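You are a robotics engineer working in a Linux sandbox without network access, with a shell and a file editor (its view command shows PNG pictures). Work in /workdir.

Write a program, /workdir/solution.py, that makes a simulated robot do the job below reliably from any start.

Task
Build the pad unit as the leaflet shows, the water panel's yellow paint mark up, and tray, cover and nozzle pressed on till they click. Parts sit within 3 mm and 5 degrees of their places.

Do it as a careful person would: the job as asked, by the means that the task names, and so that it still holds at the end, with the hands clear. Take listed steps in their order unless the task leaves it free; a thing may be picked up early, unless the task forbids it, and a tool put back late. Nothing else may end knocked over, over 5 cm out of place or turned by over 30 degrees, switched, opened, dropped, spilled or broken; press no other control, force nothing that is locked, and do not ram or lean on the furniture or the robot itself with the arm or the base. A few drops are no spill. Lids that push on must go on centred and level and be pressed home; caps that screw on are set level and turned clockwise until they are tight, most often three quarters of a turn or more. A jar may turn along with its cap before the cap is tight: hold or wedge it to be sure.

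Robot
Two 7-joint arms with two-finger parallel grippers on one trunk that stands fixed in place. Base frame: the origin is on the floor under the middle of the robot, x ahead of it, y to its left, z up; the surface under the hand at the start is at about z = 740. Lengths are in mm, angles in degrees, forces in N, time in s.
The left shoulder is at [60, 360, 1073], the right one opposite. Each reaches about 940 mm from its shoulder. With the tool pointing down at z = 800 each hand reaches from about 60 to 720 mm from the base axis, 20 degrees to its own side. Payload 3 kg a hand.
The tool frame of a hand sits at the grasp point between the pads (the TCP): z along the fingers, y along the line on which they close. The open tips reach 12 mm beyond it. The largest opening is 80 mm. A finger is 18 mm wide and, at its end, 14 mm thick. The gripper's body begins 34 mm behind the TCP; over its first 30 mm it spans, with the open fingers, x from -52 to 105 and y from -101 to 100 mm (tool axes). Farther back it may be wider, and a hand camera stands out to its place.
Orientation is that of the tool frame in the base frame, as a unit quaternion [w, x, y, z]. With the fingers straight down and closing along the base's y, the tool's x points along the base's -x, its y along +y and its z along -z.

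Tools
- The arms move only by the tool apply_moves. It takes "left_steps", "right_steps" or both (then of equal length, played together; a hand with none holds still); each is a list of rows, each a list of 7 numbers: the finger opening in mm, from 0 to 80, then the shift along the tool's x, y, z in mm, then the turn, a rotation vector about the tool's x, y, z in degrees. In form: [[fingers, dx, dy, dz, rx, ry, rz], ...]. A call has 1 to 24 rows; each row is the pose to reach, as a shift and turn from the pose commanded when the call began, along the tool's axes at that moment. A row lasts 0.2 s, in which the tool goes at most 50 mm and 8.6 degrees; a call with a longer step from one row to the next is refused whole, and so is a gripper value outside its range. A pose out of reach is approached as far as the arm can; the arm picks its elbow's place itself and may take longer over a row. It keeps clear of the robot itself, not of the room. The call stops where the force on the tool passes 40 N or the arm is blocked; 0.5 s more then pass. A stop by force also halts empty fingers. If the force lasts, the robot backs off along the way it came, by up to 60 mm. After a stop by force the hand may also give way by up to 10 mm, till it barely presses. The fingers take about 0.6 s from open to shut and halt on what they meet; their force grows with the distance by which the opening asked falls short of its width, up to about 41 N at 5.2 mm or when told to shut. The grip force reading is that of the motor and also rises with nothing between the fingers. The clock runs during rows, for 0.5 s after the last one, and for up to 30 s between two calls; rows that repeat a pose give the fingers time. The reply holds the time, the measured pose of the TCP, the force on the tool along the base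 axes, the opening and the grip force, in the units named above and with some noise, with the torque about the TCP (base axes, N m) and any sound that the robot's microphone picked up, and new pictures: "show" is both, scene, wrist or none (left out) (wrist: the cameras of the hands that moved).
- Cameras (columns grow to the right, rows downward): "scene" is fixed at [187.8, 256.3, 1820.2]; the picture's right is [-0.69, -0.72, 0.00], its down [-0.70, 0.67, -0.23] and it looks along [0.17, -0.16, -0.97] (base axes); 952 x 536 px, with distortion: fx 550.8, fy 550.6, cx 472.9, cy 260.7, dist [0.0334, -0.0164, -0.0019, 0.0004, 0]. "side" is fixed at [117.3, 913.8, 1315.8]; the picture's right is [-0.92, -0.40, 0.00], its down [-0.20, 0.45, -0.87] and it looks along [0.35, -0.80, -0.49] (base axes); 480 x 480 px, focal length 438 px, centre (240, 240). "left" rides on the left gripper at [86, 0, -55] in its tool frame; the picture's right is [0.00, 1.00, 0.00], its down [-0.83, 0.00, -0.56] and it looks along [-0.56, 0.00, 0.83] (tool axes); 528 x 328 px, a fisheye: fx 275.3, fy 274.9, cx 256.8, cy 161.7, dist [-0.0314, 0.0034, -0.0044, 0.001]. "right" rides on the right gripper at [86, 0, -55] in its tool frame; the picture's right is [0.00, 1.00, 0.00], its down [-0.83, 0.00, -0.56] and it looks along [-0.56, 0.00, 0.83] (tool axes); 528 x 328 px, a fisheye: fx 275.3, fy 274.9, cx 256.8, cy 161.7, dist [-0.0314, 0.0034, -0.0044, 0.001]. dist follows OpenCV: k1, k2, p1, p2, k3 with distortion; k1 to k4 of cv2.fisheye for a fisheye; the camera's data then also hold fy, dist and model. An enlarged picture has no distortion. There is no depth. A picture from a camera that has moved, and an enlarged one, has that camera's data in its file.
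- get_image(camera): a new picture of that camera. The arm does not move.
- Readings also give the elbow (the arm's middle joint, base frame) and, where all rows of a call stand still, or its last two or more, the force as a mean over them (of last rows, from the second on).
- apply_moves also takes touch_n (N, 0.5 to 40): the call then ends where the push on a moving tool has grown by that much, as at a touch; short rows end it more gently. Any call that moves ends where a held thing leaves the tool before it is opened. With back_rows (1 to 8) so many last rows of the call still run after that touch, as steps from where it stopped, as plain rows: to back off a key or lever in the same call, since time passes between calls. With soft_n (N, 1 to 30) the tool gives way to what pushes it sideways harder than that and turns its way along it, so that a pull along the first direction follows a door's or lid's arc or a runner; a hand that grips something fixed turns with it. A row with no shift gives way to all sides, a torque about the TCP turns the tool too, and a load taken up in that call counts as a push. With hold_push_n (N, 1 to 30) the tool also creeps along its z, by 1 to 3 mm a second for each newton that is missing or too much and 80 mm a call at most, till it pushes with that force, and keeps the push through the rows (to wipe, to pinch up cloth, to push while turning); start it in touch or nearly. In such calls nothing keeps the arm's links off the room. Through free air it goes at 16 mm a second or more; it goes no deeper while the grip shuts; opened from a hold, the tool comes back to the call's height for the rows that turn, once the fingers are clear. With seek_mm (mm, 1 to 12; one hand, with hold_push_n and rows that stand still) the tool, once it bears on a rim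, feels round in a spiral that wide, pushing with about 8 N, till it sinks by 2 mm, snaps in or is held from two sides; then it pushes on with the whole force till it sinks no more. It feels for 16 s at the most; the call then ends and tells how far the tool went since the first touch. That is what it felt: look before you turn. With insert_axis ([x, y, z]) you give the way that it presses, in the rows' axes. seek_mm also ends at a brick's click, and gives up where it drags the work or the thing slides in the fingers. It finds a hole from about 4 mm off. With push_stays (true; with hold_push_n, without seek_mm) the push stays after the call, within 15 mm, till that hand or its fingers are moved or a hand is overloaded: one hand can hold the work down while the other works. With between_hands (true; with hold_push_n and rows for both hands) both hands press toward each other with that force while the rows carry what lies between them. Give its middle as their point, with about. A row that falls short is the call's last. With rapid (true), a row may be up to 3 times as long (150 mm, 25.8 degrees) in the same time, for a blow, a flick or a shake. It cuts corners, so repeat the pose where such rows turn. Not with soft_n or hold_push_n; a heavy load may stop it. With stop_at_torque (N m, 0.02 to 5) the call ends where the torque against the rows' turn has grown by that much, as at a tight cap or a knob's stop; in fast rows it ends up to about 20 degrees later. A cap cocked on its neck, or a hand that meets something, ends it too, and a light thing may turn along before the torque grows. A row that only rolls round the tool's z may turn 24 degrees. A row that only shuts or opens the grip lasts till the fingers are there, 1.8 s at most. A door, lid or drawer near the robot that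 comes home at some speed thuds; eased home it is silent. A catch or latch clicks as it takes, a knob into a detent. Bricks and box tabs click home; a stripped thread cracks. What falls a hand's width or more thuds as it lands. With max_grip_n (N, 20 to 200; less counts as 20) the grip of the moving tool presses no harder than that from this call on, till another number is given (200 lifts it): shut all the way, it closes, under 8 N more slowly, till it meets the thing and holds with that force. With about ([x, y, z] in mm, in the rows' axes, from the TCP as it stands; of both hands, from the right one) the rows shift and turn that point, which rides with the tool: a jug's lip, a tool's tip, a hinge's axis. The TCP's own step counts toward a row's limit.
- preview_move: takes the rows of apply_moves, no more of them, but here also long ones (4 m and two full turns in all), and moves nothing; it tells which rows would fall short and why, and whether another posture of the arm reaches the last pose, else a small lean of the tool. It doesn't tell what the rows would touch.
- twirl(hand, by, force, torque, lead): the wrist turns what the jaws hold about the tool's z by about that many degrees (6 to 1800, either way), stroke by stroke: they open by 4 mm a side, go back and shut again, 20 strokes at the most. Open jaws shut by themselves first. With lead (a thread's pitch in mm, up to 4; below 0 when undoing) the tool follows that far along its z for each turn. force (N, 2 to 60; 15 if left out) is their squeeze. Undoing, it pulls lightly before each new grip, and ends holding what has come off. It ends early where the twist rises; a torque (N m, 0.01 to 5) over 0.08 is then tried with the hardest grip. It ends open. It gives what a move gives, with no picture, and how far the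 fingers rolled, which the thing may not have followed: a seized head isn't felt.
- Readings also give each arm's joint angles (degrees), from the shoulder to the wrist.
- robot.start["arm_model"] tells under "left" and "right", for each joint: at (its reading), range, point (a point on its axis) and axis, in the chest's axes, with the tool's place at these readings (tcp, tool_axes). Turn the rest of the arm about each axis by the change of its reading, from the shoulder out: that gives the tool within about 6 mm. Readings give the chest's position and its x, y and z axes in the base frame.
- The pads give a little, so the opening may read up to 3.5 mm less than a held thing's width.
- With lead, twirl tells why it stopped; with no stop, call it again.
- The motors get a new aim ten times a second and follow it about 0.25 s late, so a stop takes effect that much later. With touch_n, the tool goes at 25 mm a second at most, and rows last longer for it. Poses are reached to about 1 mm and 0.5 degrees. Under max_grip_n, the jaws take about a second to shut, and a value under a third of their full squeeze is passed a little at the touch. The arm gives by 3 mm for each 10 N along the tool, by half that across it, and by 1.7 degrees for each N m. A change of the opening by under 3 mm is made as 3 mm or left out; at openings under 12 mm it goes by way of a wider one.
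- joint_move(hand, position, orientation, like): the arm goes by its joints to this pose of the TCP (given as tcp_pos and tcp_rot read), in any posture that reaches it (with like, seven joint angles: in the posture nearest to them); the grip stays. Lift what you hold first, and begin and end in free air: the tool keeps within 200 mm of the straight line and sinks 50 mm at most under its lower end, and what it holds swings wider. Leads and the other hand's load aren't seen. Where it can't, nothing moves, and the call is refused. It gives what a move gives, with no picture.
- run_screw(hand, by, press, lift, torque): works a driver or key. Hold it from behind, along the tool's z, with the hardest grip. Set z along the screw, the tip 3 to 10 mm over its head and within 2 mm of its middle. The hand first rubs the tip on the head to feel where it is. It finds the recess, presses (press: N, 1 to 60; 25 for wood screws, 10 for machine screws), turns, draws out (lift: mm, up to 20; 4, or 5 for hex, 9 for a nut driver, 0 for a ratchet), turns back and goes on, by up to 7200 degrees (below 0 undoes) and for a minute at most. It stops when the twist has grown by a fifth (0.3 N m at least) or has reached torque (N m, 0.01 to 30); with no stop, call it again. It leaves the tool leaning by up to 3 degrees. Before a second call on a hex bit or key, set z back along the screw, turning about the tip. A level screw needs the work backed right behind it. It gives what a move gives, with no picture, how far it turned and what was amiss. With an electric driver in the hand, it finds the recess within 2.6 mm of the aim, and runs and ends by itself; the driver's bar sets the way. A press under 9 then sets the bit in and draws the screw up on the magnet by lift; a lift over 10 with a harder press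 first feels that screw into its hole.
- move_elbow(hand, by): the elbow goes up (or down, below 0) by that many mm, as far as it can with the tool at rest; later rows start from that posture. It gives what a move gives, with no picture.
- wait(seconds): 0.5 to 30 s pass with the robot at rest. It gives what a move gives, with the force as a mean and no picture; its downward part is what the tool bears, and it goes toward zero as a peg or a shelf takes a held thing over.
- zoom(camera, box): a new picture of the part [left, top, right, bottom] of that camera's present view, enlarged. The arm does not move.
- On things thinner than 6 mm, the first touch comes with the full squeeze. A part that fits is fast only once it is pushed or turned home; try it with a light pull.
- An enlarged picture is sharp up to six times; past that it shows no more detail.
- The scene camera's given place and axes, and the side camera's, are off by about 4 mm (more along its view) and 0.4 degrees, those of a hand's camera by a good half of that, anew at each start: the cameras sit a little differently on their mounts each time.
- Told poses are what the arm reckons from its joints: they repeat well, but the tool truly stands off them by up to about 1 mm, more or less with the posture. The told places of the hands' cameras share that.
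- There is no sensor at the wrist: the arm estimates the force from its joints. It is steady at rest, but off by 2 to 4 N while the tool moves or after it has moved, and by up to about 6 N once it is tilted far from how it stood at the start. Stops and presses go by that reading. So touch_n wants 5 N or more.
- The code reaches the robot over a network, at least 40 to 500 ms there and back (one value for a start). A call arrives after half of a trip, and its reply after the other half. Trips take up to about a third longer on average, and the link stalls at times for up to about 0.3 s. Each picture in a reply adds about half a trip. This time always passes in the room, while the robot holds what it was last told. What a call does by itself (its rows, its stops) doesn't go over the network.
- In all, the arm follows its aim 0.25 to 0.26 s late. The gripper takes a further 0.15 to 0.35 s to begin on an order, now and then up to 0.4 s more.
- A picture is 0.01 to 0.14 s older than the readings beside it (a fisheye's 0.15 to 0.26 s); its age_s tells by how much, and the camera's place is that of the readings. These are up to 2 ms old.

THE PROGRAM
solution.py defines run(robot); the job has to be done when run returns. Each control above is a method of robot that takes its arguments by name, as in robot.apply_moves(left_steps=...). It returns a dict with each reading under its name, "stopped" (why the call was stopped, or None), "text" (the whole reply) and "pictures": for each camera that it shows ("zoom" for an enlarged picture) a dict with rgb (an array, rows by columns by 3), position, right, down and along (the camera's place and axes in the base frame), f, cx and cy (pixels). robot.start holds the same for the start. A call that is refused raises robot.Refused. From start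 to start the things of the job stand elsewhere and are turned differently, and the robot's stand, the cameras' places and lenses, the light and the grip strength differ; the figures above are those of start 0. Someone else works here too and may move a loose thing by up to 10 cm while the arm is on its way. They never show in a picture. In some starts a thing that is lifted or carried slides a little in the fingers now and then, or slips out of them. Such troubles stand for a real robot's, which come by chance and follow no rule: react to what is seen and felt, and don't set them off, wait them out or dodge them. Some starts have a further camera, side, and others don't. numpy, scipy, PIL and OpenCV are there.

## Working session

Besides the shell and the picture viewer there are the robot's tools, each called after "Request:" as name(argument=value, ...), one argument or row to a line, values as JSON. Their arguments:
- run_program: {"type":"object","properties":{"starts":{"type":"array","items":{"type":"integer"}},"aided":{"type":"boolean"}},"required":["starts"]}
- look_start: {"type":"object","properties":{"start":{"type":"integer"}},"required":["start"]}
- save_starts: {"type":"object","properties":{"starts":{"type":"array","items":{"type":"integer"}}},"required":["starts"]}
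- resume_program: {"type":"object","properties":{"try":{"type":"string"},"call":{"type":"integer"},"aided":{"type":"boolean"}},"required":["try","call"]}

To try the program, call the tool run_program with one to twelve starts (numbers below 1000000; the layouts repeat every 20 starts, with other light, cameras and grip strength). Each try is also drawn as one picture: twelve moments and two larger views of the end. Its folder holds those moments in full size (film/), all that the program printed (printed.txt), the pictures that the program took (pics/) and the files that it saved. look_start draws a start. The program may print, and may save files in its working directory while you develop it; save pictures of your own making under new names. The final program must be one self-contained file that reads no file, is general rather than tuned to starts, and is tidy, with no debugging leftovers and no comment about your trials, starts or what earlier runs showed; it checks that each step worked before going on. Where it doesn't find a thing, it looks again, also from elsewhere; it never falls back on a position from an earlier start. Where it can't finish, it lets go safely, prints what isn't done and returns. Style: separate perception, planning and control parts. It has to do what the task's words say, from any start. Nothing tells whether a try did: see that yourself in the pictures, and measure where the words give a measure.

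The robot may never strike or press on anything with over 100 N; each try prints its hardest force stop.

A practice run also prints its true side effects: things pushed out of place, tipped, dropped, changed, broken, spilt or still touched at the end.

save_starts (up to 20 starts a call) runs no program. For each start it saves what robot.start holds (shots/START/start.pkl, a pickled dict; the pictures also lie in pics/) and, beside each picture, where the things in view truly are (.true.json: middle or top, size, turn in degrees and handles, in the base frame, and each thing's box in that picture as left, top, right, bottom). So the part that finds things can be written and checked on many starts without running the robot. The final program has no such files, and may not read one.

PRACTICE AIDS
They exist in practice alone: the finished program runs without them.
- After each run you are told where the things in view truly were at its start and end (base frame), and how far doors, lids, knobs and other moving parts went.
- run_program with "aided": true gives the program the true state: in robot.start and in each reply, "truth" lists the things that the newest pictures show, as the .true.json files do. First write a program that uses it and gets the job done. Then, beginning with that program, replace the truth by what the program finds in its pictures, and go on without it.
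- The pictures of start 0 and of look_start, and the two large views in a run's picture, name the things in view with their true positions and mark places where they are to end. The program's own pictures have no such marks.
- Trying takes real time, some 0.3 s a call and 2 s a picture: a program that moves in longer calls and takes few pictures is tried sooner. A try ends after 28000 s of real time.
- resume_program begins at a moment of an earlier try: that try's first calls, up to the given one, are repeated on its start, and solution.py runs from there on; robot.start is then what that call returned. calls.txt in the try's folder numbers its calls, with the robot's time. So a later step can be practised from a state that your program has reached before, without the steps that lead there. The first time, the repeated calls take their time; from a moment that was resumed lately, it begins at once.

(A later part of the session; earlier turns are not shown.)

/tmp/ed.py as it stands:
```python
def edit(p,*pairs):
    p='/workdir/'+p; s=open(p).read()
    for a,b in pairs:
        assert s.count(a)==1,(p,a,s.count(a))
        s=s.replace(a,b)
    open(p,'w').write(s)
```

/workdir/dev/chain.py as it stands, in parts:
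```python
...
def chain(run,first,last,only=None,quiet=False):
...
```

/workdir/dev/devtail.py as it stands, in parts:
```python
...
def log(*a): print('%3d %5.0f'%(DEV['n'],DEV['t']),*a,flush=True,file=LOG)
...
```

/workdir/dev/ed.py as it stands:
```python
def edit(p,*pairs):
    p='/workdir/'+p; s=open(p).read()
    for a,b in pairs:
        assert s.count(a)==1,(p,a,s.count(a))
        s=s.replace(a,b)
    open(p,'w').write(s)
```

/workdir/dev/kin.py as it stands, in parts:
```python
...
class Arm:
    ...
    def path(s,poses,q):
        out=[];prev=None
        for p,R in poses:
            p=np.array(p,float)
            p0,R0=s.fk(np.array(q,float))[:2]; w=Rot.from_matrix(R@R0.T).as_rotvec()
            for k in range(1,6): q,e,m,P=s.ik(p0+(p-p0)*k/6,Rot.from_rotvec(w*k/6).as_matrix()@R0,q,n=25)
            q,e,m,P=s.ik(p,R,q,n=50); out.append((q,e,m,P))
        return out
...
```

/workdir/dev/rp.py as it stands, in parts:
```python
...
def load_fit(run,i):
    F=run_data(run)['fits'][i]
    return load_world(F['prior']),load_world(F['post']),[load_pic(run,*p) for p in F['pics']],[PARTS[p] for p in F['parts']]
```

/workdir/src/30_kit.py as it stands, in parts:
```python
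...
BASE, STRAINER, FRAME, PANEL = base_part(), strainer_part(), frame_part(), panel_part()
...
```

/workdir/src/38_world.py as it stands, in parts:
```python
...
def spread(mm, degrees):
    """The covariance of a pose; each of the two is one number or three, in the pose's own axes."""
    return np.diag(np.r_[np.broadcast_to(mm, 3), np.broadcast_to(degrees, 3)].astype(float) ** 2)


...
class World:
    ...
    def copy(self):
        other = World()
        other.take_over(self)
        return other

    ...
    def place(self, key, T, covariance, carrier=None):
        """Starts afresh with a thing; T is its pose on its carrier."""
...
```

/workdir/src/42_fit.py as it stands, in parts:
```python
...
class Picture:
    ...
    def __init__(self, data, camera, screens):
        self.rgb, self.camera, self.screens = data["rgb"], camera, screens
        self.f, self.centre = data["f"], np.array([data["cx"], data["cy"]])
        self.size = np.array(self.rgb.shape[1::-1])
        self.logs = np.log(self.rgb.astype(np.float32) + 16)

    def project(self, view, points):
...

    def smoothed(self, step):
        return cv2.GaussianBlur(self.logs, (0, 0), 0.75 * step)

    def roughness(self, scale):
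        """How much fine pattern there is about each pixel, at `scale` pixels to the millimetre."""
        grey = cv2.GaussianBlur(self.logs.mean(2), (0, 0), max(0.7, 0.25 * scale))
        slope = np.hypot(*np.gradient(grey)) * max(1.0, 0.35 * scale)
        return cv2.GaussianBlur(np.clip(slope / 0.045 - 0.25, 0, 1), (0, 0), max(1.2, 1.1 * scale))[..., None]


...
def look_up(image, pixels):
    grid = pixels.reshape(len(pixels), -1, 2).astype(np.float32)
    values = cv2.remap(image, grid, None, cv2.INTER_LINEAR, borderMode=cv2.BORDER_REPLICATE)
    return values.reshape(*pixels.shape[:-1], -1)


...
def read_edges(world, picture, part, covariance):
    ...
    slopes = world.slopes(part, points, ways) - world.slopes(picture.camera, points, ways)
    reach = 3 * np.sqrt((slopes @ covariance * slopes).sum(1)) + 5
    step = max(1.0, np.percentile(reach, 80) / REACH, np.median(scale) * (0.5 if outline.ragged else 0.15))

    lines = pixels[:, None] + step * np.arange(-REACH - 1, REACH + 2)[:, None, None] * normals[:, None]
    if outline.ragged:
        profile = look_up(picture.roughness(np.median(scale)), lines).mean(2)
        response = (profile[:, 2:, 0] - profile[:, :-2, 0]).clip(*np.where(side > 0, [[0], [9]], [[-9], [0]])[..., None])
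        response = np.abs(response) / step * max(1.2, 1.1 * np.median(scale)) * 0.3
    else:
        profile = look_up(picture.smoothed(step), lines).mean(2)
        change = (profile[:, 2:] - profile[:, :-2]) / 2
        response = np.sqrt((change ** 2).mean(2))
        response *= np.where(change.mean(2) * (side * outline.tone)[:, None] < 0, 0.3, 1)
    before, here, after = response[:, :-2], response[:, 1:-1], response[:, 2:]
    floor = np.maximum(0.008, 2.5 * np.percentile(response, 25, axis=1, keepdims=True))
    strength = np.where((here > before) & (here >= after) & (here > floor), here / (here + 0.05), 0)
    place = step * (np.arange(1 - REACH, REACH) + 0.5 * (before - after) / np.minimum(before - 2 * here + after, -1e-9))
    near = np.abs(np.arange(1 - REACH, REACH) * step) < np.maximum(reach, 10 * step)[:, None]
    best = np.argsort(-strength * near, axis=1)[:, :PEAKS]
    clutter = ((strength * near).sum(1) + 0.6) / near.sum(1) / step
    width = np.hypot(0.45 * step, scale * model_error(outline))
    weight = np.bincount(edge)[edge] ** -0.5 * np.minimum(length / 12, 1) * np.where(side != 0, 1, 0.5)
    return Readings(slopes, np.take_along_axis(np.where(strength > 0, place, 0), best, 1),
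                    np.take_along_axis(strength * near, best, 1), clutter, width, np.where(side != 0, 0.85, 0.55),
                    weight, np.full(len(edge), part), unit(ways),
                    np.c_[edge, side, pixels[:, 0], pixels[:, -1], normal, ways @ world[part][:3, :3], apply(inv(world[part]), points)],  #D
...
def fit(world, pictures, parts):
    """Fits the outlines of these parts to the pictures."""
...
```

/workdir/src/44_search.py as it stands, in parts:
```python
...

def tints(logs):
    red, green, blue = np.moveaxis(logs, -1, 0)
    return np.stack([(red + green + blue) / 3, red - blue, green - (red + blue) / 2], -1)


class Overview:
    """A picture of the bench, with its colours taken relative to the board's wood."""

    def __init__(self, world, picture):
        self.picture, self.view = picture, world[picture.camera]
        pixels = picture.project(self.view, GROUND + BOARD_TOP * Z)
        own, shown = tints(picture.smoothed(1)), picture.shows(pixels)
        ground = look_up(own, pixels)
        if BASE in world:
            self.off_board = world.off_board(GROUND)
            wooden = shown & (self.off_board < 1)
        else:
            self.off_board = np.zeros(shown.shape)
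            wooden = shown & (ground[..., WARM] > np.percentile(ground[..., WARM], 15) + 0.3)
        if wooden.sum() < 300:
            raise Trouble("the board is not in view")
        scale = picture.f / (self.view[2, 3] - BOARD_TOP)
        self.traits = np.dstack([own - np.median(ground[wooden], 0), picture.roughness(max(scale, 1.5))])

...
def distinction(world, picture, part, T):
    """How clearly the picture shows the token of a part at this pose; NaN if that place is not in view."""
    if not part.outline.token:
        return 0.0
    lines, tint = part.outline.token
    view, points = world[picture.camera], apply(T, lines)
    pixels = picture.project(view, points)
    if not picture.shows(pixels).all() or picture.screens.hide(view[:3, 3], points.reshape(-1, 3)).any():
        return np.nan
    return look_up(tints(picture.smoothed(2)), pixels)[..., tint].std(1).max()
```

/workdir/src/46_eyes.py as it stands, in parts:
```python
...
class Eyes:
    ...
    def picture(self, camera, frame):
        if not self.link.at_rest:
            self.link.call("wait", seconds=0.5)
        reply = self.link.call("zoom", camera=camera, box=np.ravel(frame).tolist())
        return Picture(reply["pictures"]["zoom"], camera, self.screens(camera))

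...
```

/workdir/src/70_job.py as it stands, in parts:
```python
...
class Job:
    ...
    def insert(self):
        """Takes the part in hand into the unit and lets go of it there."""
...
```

```bash
cd /workdir && export OMP_NUM_THREADS=1 && grep -vE '#[0-9]+ |follow |views' runs/023_start20/log.txt | sed -n '/12[0-9] /,/^27/p' | cut -c1-220 | head -50; python - <<'E'
import pickle,numpy as np
np.set_printoptions(suppress=True,precision=1,linewidth=200)
D=pickle.load(open('/workdir/runs/023_start20/dev.pkl','rb'))
for n,name,args,r in D['calls']:
    if 136<n<262 and name=='apply_moves' and 'right_steps' in args:
        print(n,len(args['right_steps']),args.get('touch_n'),np.array(r['right_tcp_pos']),np.array(r['right_wrist_force']),np.round(r['right_moment'],2).tolist(),bool(r['stopped']))
E
```

```text
101   128 moved by 0.9
106   136 moved by 5.3
107   139 plan frame ('right', '6.6', array([ -23., -128.,  112.,  127.,    0.,  127.]), 40.3, array([  62.,   43.,    0.,   83.,   -0.,   54., -118.]), array([489.,  85., 799.]))
111   143 moved by 3.5
116   151 moved by 1.5
118   155 grip right frame 12.0 35.6 [ 0.8 -0.7  1.2]
138   175   > frame off [-1.1 -1.4 91.1 -0.5 -0.6  0.5] doubt [0.17 0.19 0.59] ('slid', array([-1.7,  0.3, -0.3,  0.8, -0.1, -0.3]))
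147   181   > frame off [-0.2 -0.3 64.1 -0.  -0.1 -0.1] doubt [0.16 0.21 0.53] ('slid', array([-1.6,  0.3, -0.2,  0.9, -0.1, -0.4]))
158   199   > frame off [-0.4  1.1 45.5  0.6 -0.4  0.3] doubt [0.14 0.27 0.47] ('slid', array([-1.6,  0.4, -0.4,  1. ,  0.1, -0.2]))
159   203 down True [ 0.1 -0.8 42.6] False [-3.1 -2.5  1.2]
159   203 TROUBLE the frame stuck 43 mm above its seat
171   211   > frame off [-1.2 -1.2 92.7 -0.2  0.3  0.3] doubt [0.16 0.2  0.52] ('slid', array([-2.3,  0.4,  0.1,  1.2, -0. , -0.2]))
180   217   > frame off [-0.8 -0.5 63.7 -0.1  0.1  0.2] doubt [0.14 0.17 0.48] ('slid', array([-2.2,  0.3,  0.1,  1.3, -0.1, -0. ]))
182   228 TROUBLE the frame met something as it went in
196   238   > frame off [-0.9 -1.4 93.  -0.3  0.   0.1] doubt [0.16 0.18 0.53] ('slid', array([-2.8,  0.3,  0.2,  1.4, -0.1, -0.2]))
205   244   > frame off [-0.5 -0.4 64.5 -0.1  0.2  0.1] doubt [0.14 0.17 0.46] ('slid', array([-2.4,  0.3, -0.1,  1.5, -0.2, -0.1]))
216   262   > frame off [ 0.2 -1.6 46.2 -0.5  0.  -0.2] doubt [0.14 0.24 0.56] ('slid', array([ 0.7,  0.6,  0.2,  1.4, -0.3, -1. ]))
217   267 aim reset right apply_moves [ 0.1  3.4  0.4 -0.2  0.4  0.9]
217   267 down True [ 1.5 -1.7 43. ] False [-3.   0.2 -0.5]
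217   267 TROUBLE the frame stuck 43 mm above its seat
229   274   > frame off [ 1.7  3.5 96.   2.1 -0.3 -0.1] doubt [0.15 0.19 0.45] ('slid', array([-2.5, -0.4, -0.6,  1.5, -0.4,  0.3]))
238   280   > frame off [-0.1  1.6 64.3  0.1  0.3  0. ] doubt [0.14 0.17 0.42] ('slid', array([-2.4, -0.4, -0.7,  1.6, -0.3,  0.3]))
249   298   > frame off [-0.7  0.4 42.9 -0.3  0.6 -0.1] doubt [0.13 0.16 0.4 ] ('slid', array([-2.6, -0.3, -0.4,  1.3, -0.5,  0.1]))
251   307 down False [ 0.1  0.5 -5.5] False [-3.   0.   3.4]
257   308   > frame off [ 0.6  1.4 -6.7  0.2  0.  -0.1] doubt [0.17 0.18 0.45] ('slid', array([-3.7, -0.2,  0.2,  1.3, -0.4,  0.1]))
267   316   > FINAL True False frame off [ 0.6  1.1 -6.   0.2 -0.1 -0.1] doubt [0.13 0.15 0.31]
428   480 refusal joint_move was refused: it found no way there; nothing moved
468   510 cpu 62.774653483
139 8 8.0 [466.4 -41.2 975.9] [-3.1  0.7 -0.8] [0.0, 0.07, -0.32] False
148 24 8.0 [466.9 -39.3 975.4] [-2.3 -1.3 -1.5] [0.05, -0.1, -0.46] False
149 24 8.0 [465.6 -35.7 966.2] [-1.4 -4.   2. ] [0.34, -0.09, -0.62] False
150 13 8.0 [466.9 -41.5 956. ] [-2.5 -0.4  0.9] [0.25, -0.06, -0.59] False
159 24 8.0 [467.9 -43.  953.7] [-3.1 -2.5  1.2] [0.22, 0.03, -0.42] True
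160 11 None [ 467.2  -41.5 1005.4] [-2.6  1.  -2.9] [0.04, -0.21, -0.45] False
172 9 8.0 [467.1 -40.4 976.3] [-2.4  1.5 -1.3] [0.1, -0.05, -0.46] False
181 24 8.0 [467.1 -38.3 975.9] [-2.8  1.4 -2.9] [-0.02, -0.23, -0.52] False
182 24 8.0 [467.4 -33.2 974.1] [-4.2 -4.   0.4] [-0.02, -0.04, -0.32] True
184 10 None [ 467.8  -32.  1019.7] [-3.7  0.4 -2.9] [-0.06, -0.16, -0.63] False
197 9 8.0 [466.8 -40.1 977.2] [-3.5  0.4 -0.7] [0.05, -0.1, -0.61] False
206 24 8.0 [466.7 -38.5 975.8] [-2.4 -0.5 -1.4] [-0.02, -0.05, -0.41] False
207 24 8.0 [466.1 -36.5 966.8] [-1.7 -5.1  1.2] [0.13, -0.03, -0.78] False
208 13 8.0 [467.  -40.6 956.9] [-1.6 -1.1  1.5] [0.2, -0.21, -0.88] False
217 24 8.0 [467.6 -43.4 950.2] [-3.   0.2 -0.5] [0.05, -0.29, -0.47] True
218 11 None [ 468.3  -43.1 1003.7] [-3.   1.3 -1.3] [0.01, -0.07, -0.52] False
230 12 8.0 [467.6 -41.8 976.2] [-2.4  0.4  0. ] [0.15, 0.1, -0.47] False
239 24 8.0 [467.1 -41.7 976.2] [-2.5  0.8 -2.3] [0.13, -0.12, -0.53] False
240 24 8.0 [466.2 -36.7 965.7] [-2.4  0.5 -1.4] [0.04, -0.05, -0.42] False
241 13 8.0 [467.3 -43.  956.3] [-2.1  1.9  0. ] [0.03, -0.04, -0.38] False
250 24 8.0 [467.2 -43.3 911.6] [-3.4  0.3  0.8] [-0.09, 0.07, -0.35] False
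251 3 8.0 [467.3 -43.4 906.6] [-3.   0.   3.4] [0.12, -0.23, -0.37] False
258 3 None [467.4 -43.3 906.6] [-2.   0.9  0.6] [0.14, -0.17, -0.39] False
259 9 None [386.5 -41.3 905.9] [-1.8  1.1 -0.4] [0.28, -0.29, -0.5] False
```

```bash
cd /workdir && export OMP_NUM_THREADS=1 && cp src/42_fit.py /tmp/42_log.py && python - <<'E'
import sys; sys.path.insert(0,'dev')
from ed import edit
edit('src/42_fit.py',
('''    def smoothed(self, step):
        return cv2.GaussianBlur(self.logs, (0, 0), 0.75 * step)
''','''    def smoothed(self, step):
        return cv2.GaussianBlur(self.levels, (0, 0), 0.75 * step)
'''),
('''        self.logs = np.log(self.rgb.astype(np.float32) + 16)
''','''        self.levels = self.rgb.astype(np.float32) + 16
'''),
('cv2.GaussianBlur(self.logs.mean(2), (0, 0), max(0.7','cv2.GaussianBlur(np.log(self.levels).mean(2), (0, 0), max(0.7'),
('''        response = np.abs(response) / step * max(1.2, 1.1 * np.median(scale)) * 0.3
''','''        response = contrast = np.abs(response) / step * max(1.2, 1.1 * np.median(scale)) * 0.3
'''),
('''        response *= np.where(change.mean(2) * (side * outline.tone)[:, None] < 0, 0.3, 1)
    before, here, after = response[:, :-2], response[:, 1:-1], response[:, 2:]
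    floor = np.maximum(0.008, 2.5 * np.percentile(response, 25, axis=1, keepdims=True))
    strength = np.where((here > before) & (here >= after) & (here > floor), here / (here + 0.05), 0)
''','''        response *= np.where(change.mean(2) * (side * outline.tone)[:, None] < 0, 0.3, 1)
        contrast = response / profile[:, 1:-1].mean(2)
    before, here, after = response[:, :-2], response[:, 1:-1], response[:, 2:]
    floor = np.maximum(0.008, 2.5 * np.percentile(contrast, 25, axis=1, keepdims=True))
    strength = np.where(contrast > floor, contrast / (contrast + 0.05), 0)[:, 1:-1] * (here > before) * (here >= after)
'''))
edit('src/44_search.py',('def tints(logs):\n    red, green, blue = np.moveaxis(logs, -1, 0)','def tints(levels):\n    red, green, blue = np.moveaxis(np.log(levels), -1, 0)'))
E
(python dev/chain.py 023_start20 40 61 frame > /tmp/o1 2>&1 &  python dev/chain.py 022_start26 32 49 frame > /tmp/o2 2>&1; wait); cat /tmp/o1 /tmp/o2 | cut -c1-200
```

```text
40 frame      r         0.75:  8* 0.82:  8  0.81:  2  [ 1.   1.2 -1.3] -> [ 0.1  0.6 -1.6] d1.9/0.2
41 frame      r         0.65:  1* 0.67: -2  0.67: -8  [ 5.4  1.6 -1.3] -> [ 0.6  0.7 -1.6] d0.7/0.1
42 frame      r         0.68: 12* 0.68:  5  0.68: -1  [ 2.5  1.1 -1.3] -> [ 0.6  0.4 -1.6] d0.1/0.1
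43 frame      r         0.66:  3* 0.67: -3  0.65: -9  [ 2.9  1.4 -1.3] -> [ 0.8  0.5 -1.7] d0.4/0.2
44 frame held r         0.92:  6* 0.92:  1  0.92: -5  [ 3.8  2.  -0.2] -> [ 2.8  1.1 -0.6] d2.1/0.6
45 frame held r         0.89: 10* 0.90:  5  0.90: -3  [-0.5  0.9  4. ] -> [ 1.2 -0.3  2.1] d1.8/0.6 [ 1.  -0.7 -0.8]
46 frame held lllrsss   0.71: 31* 0.68: 17  0.58:-40  [1.1 1.7 6.5] -> [1.6 0.2 3.5] d1.2/0.4 [ 0.9 -0.7 -0.7]
47 frame held lllrsss   0.70: 44* 0.71: 35  0.71: 30  [1.1 1.6 6.5] -> [ 1.6 -0.4  2.8] d1.0/0.1 [ 1.1 -0.7 -0.8]
48 frame held lllrsss   0.71: 55* 0.75: 48  0.77: 47  [0.8 1.2 6.1] -> [ 0.7 -0.1  2.1] d1.0/0.2 [ 0.7 -0.3 -0.8]
49 frame held r         0.93: 14* 0.93:  6  0.93: -2  [0.9 0.9 6.3] -> [ 1.1 -0.4  2.2] d0.7/0.3 [ 0.8 -0.3 -0.8]
50 frame held lllrsss   0.70: 44* 0.69: 34  0.69: 28  [0.7 1.4 7. ] -> [ 1.  -0.5  3.2] d1.0/0.3 [ 0.5 -0.4 -0.9]
51 frame held lllrsss   0.71: 43* 0.71: 33  0.72: 30  [0.9 1.6 5.9] -> [ 1.3 -0.3  2.5] d0.2/0.1 [ 0.5 -0.6 -0.8]
52 frame held r         0.92: 13* 0.93:  6  0.93: -2  [0.7 2.  5.4] -> [1.3 0.2 1.7] d0.8/0.3 [ 0.5 -0.6 -0.8]
53 frame held lllrsss   0.69: 38* 0.69: 28  0.69: 24  [0.9 2.  5.7] -> [1.1 0.1 2.2] d1.0/0.4 [ 0.3 -0.8 -0.9]
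54 frame held lllrsss   0.69: 40* 0.69: 30  0.47: -5  [0.9 1.6 6.1] -> [ 1.1 -0.3  3.2] d0.6/0.1 [ 0.7 -0.5 -0.9]
55 frame held lllrsss   0.76: 60* 0.74: 56  0.75: 54  [0.9 0.9 5.5] -> [ 1.1 -0.5  2.2] d1.6/0.3 [ 0.1 -0.7 -0.8]
56 frame held r         0.90: 13* 0.91:  6  0.92: -3  [0.  1.9 4.9] -> [0.4 0.3 2.7] d1.0/0.3 [ 0.1 -0.7 -0.8]
57 frame held lllrsss   0.73: 52* 0.73: 44  0.73: 38  [0.7 0.2 4.7] -> [0.8 0.3 1.5] d0.4/0.2 [ 0.7 -0.5 -0.8]
58 frame held lllrsss   0.71: 40* 0.71: 30  0.71: 24  [ 1.3 -0.5  4.4] -> [ 1.3 -0.1  1.6] d0.3/0.2 [ 0.8 -0.6 -0.8]
59 frame held lllrsss   0.72: 44* 0.72: 36  0.74: 31  [ 0.9 -1.   4.8] -> [ 1.1 -0.2  1.7] d0.8/0.3 [ 0.7 -0.5 -0.8]
60 frame held lllrs     0.75: 63* 0.75: 55  0.76: 50  [ 0.5 -1.2  7.4] -> [ 0.9 -0.4  1.4] d1.7/0.1 [ 0.3 -0.9 -0.8]
61 frame      lllrrrs   0.78: 85* 0.77: 65  0.77: 58  [ 0.4 -1.1  5.6] -> [ 0.4 -0.3 -0.3] d0.9/0.2 [ 0.6 -0.4 -0.8]
32 frame      r         0.67:  5* 0.67: -0  0.67: -6  [ 1.7  1.  -1.9] -> [ 1.8  0.5 -1.8] d1.0/0.1
33 frame      r         0.66:  1* 0.67: -2  0.67: -7  [ 7.1  1.3 -1.9] -> [ 2.4  0.7 -1.8] d0.8/0.1
34 frame      r         0.67:  2* 0.67: -1  0.67: -7  [ 1.1  1.1 -1.9] -> [-0.6  0.5 -1.7] d3.1/0.1
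35 frame      r         0.44: -0* 0.66: -3  0.79: -6  [ 6.   1.3 -2. ] -> [-0.7  0.6 -1.7] d0.2/0.0
36 frame      r         0.71:  9* 0.72:  4  0.74: -1  [ 2.3  1.5 -2. ] -> [ 1.5  0.4 -1.7] d2.2/0.1
37 frame      r         0.66:  2* 0.68: -1  0.68: -6  [ 5.7  1.2 -2. ] -> [ 2.3  0.6 -1.7] d1.0/0.1
38 frame held r         0.83:  3* 0.82: -1  0.81: -8  [6.8 1.5 0.2] -> [ 4.5  0.4 -1.9] d1.8/0.2
39 frame held r         0.80: -1  0.86:  2* 0.83: -7  [0.5 1.3 2.4] -> [2.5 0.1 1.5] d3.9/1.3 [ 1.1 -1.  -0.3]
40 frame held lllrs     0.79: 28* 0.79: 17  0.80: 11  [1.6 1.2 4.9] -> [ 1.7 -0.1  0.5] d2.1/0.4 [ 1.5 -1.1 -0.2]
41 frame held lllrss    0.77: 44* 0.77: 34  0.77: 28  [ 1.8 -1.1  5.8] -> [ 0.9 -0.8  0.8] d0.6/0.2 [ 1.3 -1.2 -0.3]
42 frame held lllrs     0.77: 43* 0.77: 31  0.78: 25  [ 2.3 -1.6  3.5] -> [ 1.4 -0.6  0.2] d0.3/0.1 [ 1.2 -1.1 -0.2]
43 frame held lllrs     0.77: 43* 0.77: 32  0.78: 26  [ 1.5 -0.4  5.7] -> [ 0.6 -0.1  0.4] d0.3/0.1 [ 1.2 -1.2 -0.2]
44 frame held r         0.75: -4* 0.76: -6  0.76:-11  [ 1.4 -0.2  9.7] -> [ 1.2 -0.7  4.1] d3.4/0.4 [ 1.2 -1.2 -0.2]
45 frame held lllrsss   0.67: 33* 0.67: 27  0.68: 24  [ 1.5 -0.4  5.6] -> [ 1.3 -0.   2.2] d2.9/0.5 [ 1.1 -0.4 -0.3]
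46 frame held lllrsss   0.72: 56* 0.72: 43  0.73: 40  [ 1.  -0.4  4.3] -> [0.6 0.2 1.2] d0.3/0.1 [ 1.  -0.5 -0.3]
47 frame held lllrsss   0.75: 65* 0.75: 54  0.75: 52  [ 1.1 -0.3  5.6] -> [0.9 0.3 2.4] d0.6/0.1 [ 1.  -0.5 -0.3]
48 frame held lllrsss   0.75: 67* 0.76: 58  0.76: 55  [ 1.3 -0.2  4.5] -> [1.  0.3 1.4] d1.0/0.2 [ 0.7 -0.6 -0.3]
49 frame      lllrrrsss 0.77: 85* 0.77: 78  0.77: 78  [ 0.3 -0.4  3.8] -> [0.  0.3 0.1] d1.4/0.2 [ 0.7  0.1 -0.5]
```

```bash
cd /workdir && export OMP_NUM_THREADS=1 && cat > /tmp/t3.py <<'E'
__name__='x'; exec(open('/workdir/dev/chain.py').read())
P=float(sys.argv[1]); SIG=float(sys.argv[2])
src=open('src/42_fit.py').read().replace("cv2.GaussianBlur(self.levels, (0, 0), 0.75 * step)","cv2.GaussianBlur(self.levels**P, (0, 0), SIG * step)").replace("response / profile[:, 1:-1].mean(2)","response / profile[:, 1:-1].mean(2)/P")
exec(src)
ev=[]
for run,ids in (('023_start20',(61,64,68,71,73,77,81,82,84)),('022_start26',(49,)),('022_start20',(47,)),('022_start23',(49,))):
    for i in ids:
        W,T,pics,parts=load_fit(run,i); V=T.copy()
        for k in('left','right'): V.covariance[V.slot[k],V.slot[k]]+=spread(.7,.1)
        V.place(FRAME,FRAME.seat,spread((.6,.6,1.5),(.1,.1,.2)),BASE)
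        R=fit(V,pics,[FRAME,BASE]); ev.append((R.evidence,R.world.local[FRAME][2,3]-46))
ev=np.array(ev); print(P,SIG,'sum %.0f'%ev[:,0].sum(),ev[:,0].round(),ev[:,1].round(1))
E
(for p in 0.3 1 1.6; do python /tmp/t3.py $p .75; done > /tmp/o1 2>&1 &  for p in "2.2 .75" "1 .5" "1.6 .5"; do python /tmp/t3.py $p; done > /tmp/o2 2>&1; wait); cat /tmp/o1 /tmp/o2 | cut -c1-250
```

```text
0.3 0.75 sum 492 [49. 29. 21. 40. 38. 43. 16. 36. 29. 73. 70. 46.] [-0.8  0.1 -0.3 -0.8 -0.4  0.2  0.2 -1.7 -0.8 -1.2 -1.1 -1.1]
1.0 0.75 sum 642 [65. 39. 27. 40. 42. 71. 33. 43. 32. 90. 89. 69.] [-0.8  0.  -0.2 -0.8 -0.4  0.2  0.4 -0.7 -0.8 -0.4 -0.7 -0.9]
1.6 0.75 sum 724 [ 76.  36.  30.  43.  45.  81.  44.  51.  30. 105. 102.  80.] [-0.7  0.2 -0.1 -0.7 -0.3  0.2  0.5 -0.6 -0.8 -0.3 -0.5 -0.5]
2.2 0.75 sum 752 [ 80.  32.  30.  46.  44.  84.  46.  52.  31. 115. 110.  82.] [-0.6  0.2 -0.1 -0.6 -0.3  0.1  0.6 -0.4 -0.7 -0.3 -0.5 -0.5]
1.0 0.5 sum 684 [68. 39. 28. 48. 41. 74. 40. 48. 37. 96. 94. 71.] [-0.6  0.  -0.2 -0.8 -0.3  0.2  0.4 -0.8 -0.9 -0.3 -0.6 -0.7]
1.6 0.5 sum 762 [ 81.  41.  31.  49.  43.  83.  48.  52.  39. 108. 101.  84.] [-0.6 -0.  -0.2 -0.7 -0.3  0.1  0.5 -0.6 -0.8 -0.2 -0.5 -0.6]
```

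```bash
cd /workdir && export OMP_NUM_THREADS=1 && python - <<'E'
import sys; sys.path.insert(0,'dev')
from ed import edit
edit('src/42_fit.py',
('''    def smoothed(self, step):
        return cv2.GaussianBlur(self.levels, (0, 0), 0.75 * step)
''','''    def light(self, blur):
        """The picture in proportion to the light, so that blurring leaves its edges in place."""
        return cv2.GaussianBlur(self.levels ** 2, (0, 0), blur)

    def tints(self, blur):
        """How light, how warm and how green each pixel is."""
        red, green, blue = np.moveaxis(cv2.GaussianBlur(np.log(self.levels), (0, 0), blur), -1, 0)
        return np.stack([(red + green + blue) / 3, red - blue, green - (red + blue) / 2], -1)
'''),
('look_up(picture.smoothed(step), lines)','look_up(picture.light(0.55 * step), lines)'),
('contrast = response / profile[:, 1:-1].mean(2)','contrast = response / profile[:, 1:-1].mean(2) / 2'))
s=open('src/44_search.py').read()
a=s.index('def tints('); b=s.index('class Overview')
s=s[:a]+s[b:]
s=s.replace('tints(picture.smoothed(1))','picture.tints(0.75)').replace('tints(picture.smoothed(2))','picture.tints(1.5)')
open('src/44_search.py','w').write(s)
E
(python dev/chain.py 022_start20 48 80 panel > /tmp/o1 2>&1 &  python dev/chain.py 022_start26 50 80 panel > /tmp/o2 2>&1; wait); cat /tmp/o1 /tmp/o2 | cut -c1-200
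```

```text
48 panel      s         0.82: -0* 0.84: -5  0.84:-11  [-1.2 -4.2 -0.6] -> [-1.2 -4.2 -0.6] d0.6/0.0
52 panel      l         0.85: -5  0.87: -5* 0.87: -9  [-0.5 -2.4 -0.4] -> [ 0.3 -0.2 -0.5] d4.4/0.4
53 panel      l         0.82:  1* 0.83: -5  0.84:-10  [-0.4 -2.3 -0.4] -> [ 0.2 -0.2 -0.5] d0.1/0.0
54 panel held l         0.83: -0* 0.83: -5  0.86:-11  [-1.  -1.7  0.6] -> [-0.6 -0.7  0.6] d1.4/0.6
55 panel held l         0.82: -0* 0.83: -6  0.82:-14  [ 0.6  1.9 -0.2] -> [ 0.3  1.8 -0.2] d0.3/0.2 [ 1.  -0.5 -0.3]
56 panel held lrrss     0.80:-18* 0.80:-28  0.80:-40  [1.7 0.7 0.1] -> [1.6 1.1 0.2] d1.5/0.7 [-0.5  0.4 -0.4]
57 panel held lrrss     0.80: 12* 0.81:  3  0.81: -5  [ 1.8  0.7 -0.2] -> [ 1.8  0.8 -0.1] d0.3/0.1 [-0.9  0.4 -0.3]
58 panel held lrrrss    0.79: 16* 0.81:  9  0.80: -0  [ 1.1  0.7 -0.4] -> [ 1.1  0.7 -0.1] d0.4/0.2 [-0.6  0.4 -0.4]
59 panel held lrrsss    0.81: 35* 0.81: 27  0.82: 20  [ 0.6  1.1 -1. ] -> [ 0.7  0.5 -0.6] d0.6/0.1 [-0.9  0.5 -0.4]
60 panel held lrs       0.81: -2* 0.82: -8  0.85:-15  [ 0.4  0.9 -0.5] -> [ 0.5  0.7 -0.2] d0.3/0.1 [-0.2  1.1 -0.6]
61 panel held llrs      0.85:  5* 0.86:  2  0.86: -7  [-0.7  0.1  0.5] -> [-0.6  0.1  0.9] d1.2/0.4 [ 0.3  0.6 -0.4]
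62 panel held llrs      0.75:  7* 0.77:  1  0.80:-12  [ 0.1 -2.2  1.1] -> [0.1 1.1 1.7] d1.1/0.3 [ 0.7  0.6 -0.5]
63 panel held lls       0.76: -2* 0.81: -7  0.73:-17  [-0.1 -5.3  0.9] -> [0.1 1.1 1.2] d0.8/0.7 [ 0.7  1.1 -0.6]
64 panel held llrs      0.78: -1* 0.79: -7  0.80:-14  [-0.3 -5.5  1.2] -> [0.  1.2 1.2] d0.3/0.2 [ 1.   0.3 -0.6]
65 panel held lls       0.74:  3* 0.74: -4  0.80: -8  [  1.4 -13.5   1.7] -> [0.9 1.7 1.7] d0.8/0.2 [1.3 0.8 0.4]
66 panel      lllrrs    0.68: 21  0.83: 25* 0.80: 18  [  1.  -16.4   0.4] -> [0.9 0.2 1. ] d3.2/0.9 [ 0.9 -0.1 -0.5]
50 panel      s         0.73: -4* 0.74: -9  0.74:-15  [ 0.1 -3.9 -0.5] -> [ 0.1 -3.9 -0.5] d0.4/0.2
54 panel      l         0.86: -2* 0.87: -4  0.88: -9  [ 0.5 -2.4 -0.2] -> [ 0.5 -2.4 -0.2] d1.6/0.2
55 panel      l         0.81:  0* 0.82: -5  0.83:-10  [ 0.6 -2.3 -0.2] -> [ 0.6 -2.3 -0.2] d0.2/0.1
56 panel held l         0.84:  0* 0.85: -5  0.86:-11  [ 0.1 -1.8  1. ] -> [ 0.1 -1.8  1. ] d0.8/0.4
57 panel held l         0.82:  1* 0.84: -5  0.81:-12  [0.8 0.5 0.4] -> [0.8 0.5 0.4] d0.6/0.2 [ 0.9 -0.5 -0.1]
58 panel held lrrs      0.79:  1* 0.80: -6  0.80:-14  [ 0.3 -0.7  0.9] -> [ 0.6 -0.5  0.8] d0.8/0.3 [-0.3  0.6 -0.2]
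59 panel held lrrs      0.68: -0  0.79:  5* 0.75:-11  [0.4 0.2 0.2] -> [ 1.1  0.1 -0.4] d6.0/2.9 [-0.6  0.6 -0.2]
60 panel held lrrs      0.82: 13* 0.76:  5  0.79: -3  [1.1 0.6 1. ] -> [1.6 0.8 0.5] d0.9/0.3 [-0.6  0.6 -0.2]
61 panel held lrrrsss   0.83: 21* 0.83: 14  0.83:  5  [0.8 0.7 0.4] -> [1.  0.7 0.2] d0.3/0.1 [-0.4  0.9 -0.3]
62 panel held lrrsss    0.80: 42* 0.79: 34  0.82: 30  [0.5 1.1 1.1] -> [1.  0.9 0.8] d0.6/0.1 [-0.4  0.5 -0.3]
63 panel held lrs       0.78: -1* 0.80: -8  0.83:-17  [0.  1.5 0.8] -> [0.4 1.4 0.7] d0.2/0.1 [-0.1  0.5 -0.3]
64 panel held lrs       0.80: -5* 0.80: -9  0.81:-13  [ 4.7 -0.5  2. ] -> [1.9 1.6 2.8] d1.9/1.1 [ 1.3  0.9 -0.3]
65 panel held lls       0.59:  2* 0.60: -1  0.50:-17  [ 6.1 -1.1  4.5] -> [1.1 1.1 2.9] d0.8/0.6 [ 1.   0.8 -0.6]
66 panel held lls       0.58:  4* 0.59: -1  0.59: -7  [7.  0.4 4.2] -> [1.6 1.6 2.5] d0.4/0.4 [ 1.   0.9 -0.6]
68 panel held llls      0.82:  6* 0.83:  4  0.82: -4  [1.7 0.  1.3] -> [1.  1.  1.3] d1.3/0.3 [ 1.1  0.7 -0.3]
69 panel held llls      0.84: 18* 0.86: 14  0.85:  5  [ 1.2 -1.1  2.3] -> [1.8 0.6 2.2] d1.1/0.3 [ 0.9  0.6 -0.3]
70 panel held llls      0.62: 10* 0.85:  7  0.87:  3  [3.  1.8 0.7] -> [ 1.  -0.   0.7] d0.6/0.3 [ 1.   0.7 -0.2]
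71 panel      lllrrs    0.70: 16  0.80: 25* 0.79: 21  [ 5.5  0.9 -0.5] -> [ 5.1  1.9 -0.2] d1.5/1.9 [ 1.1  0.4 -0.3]
```

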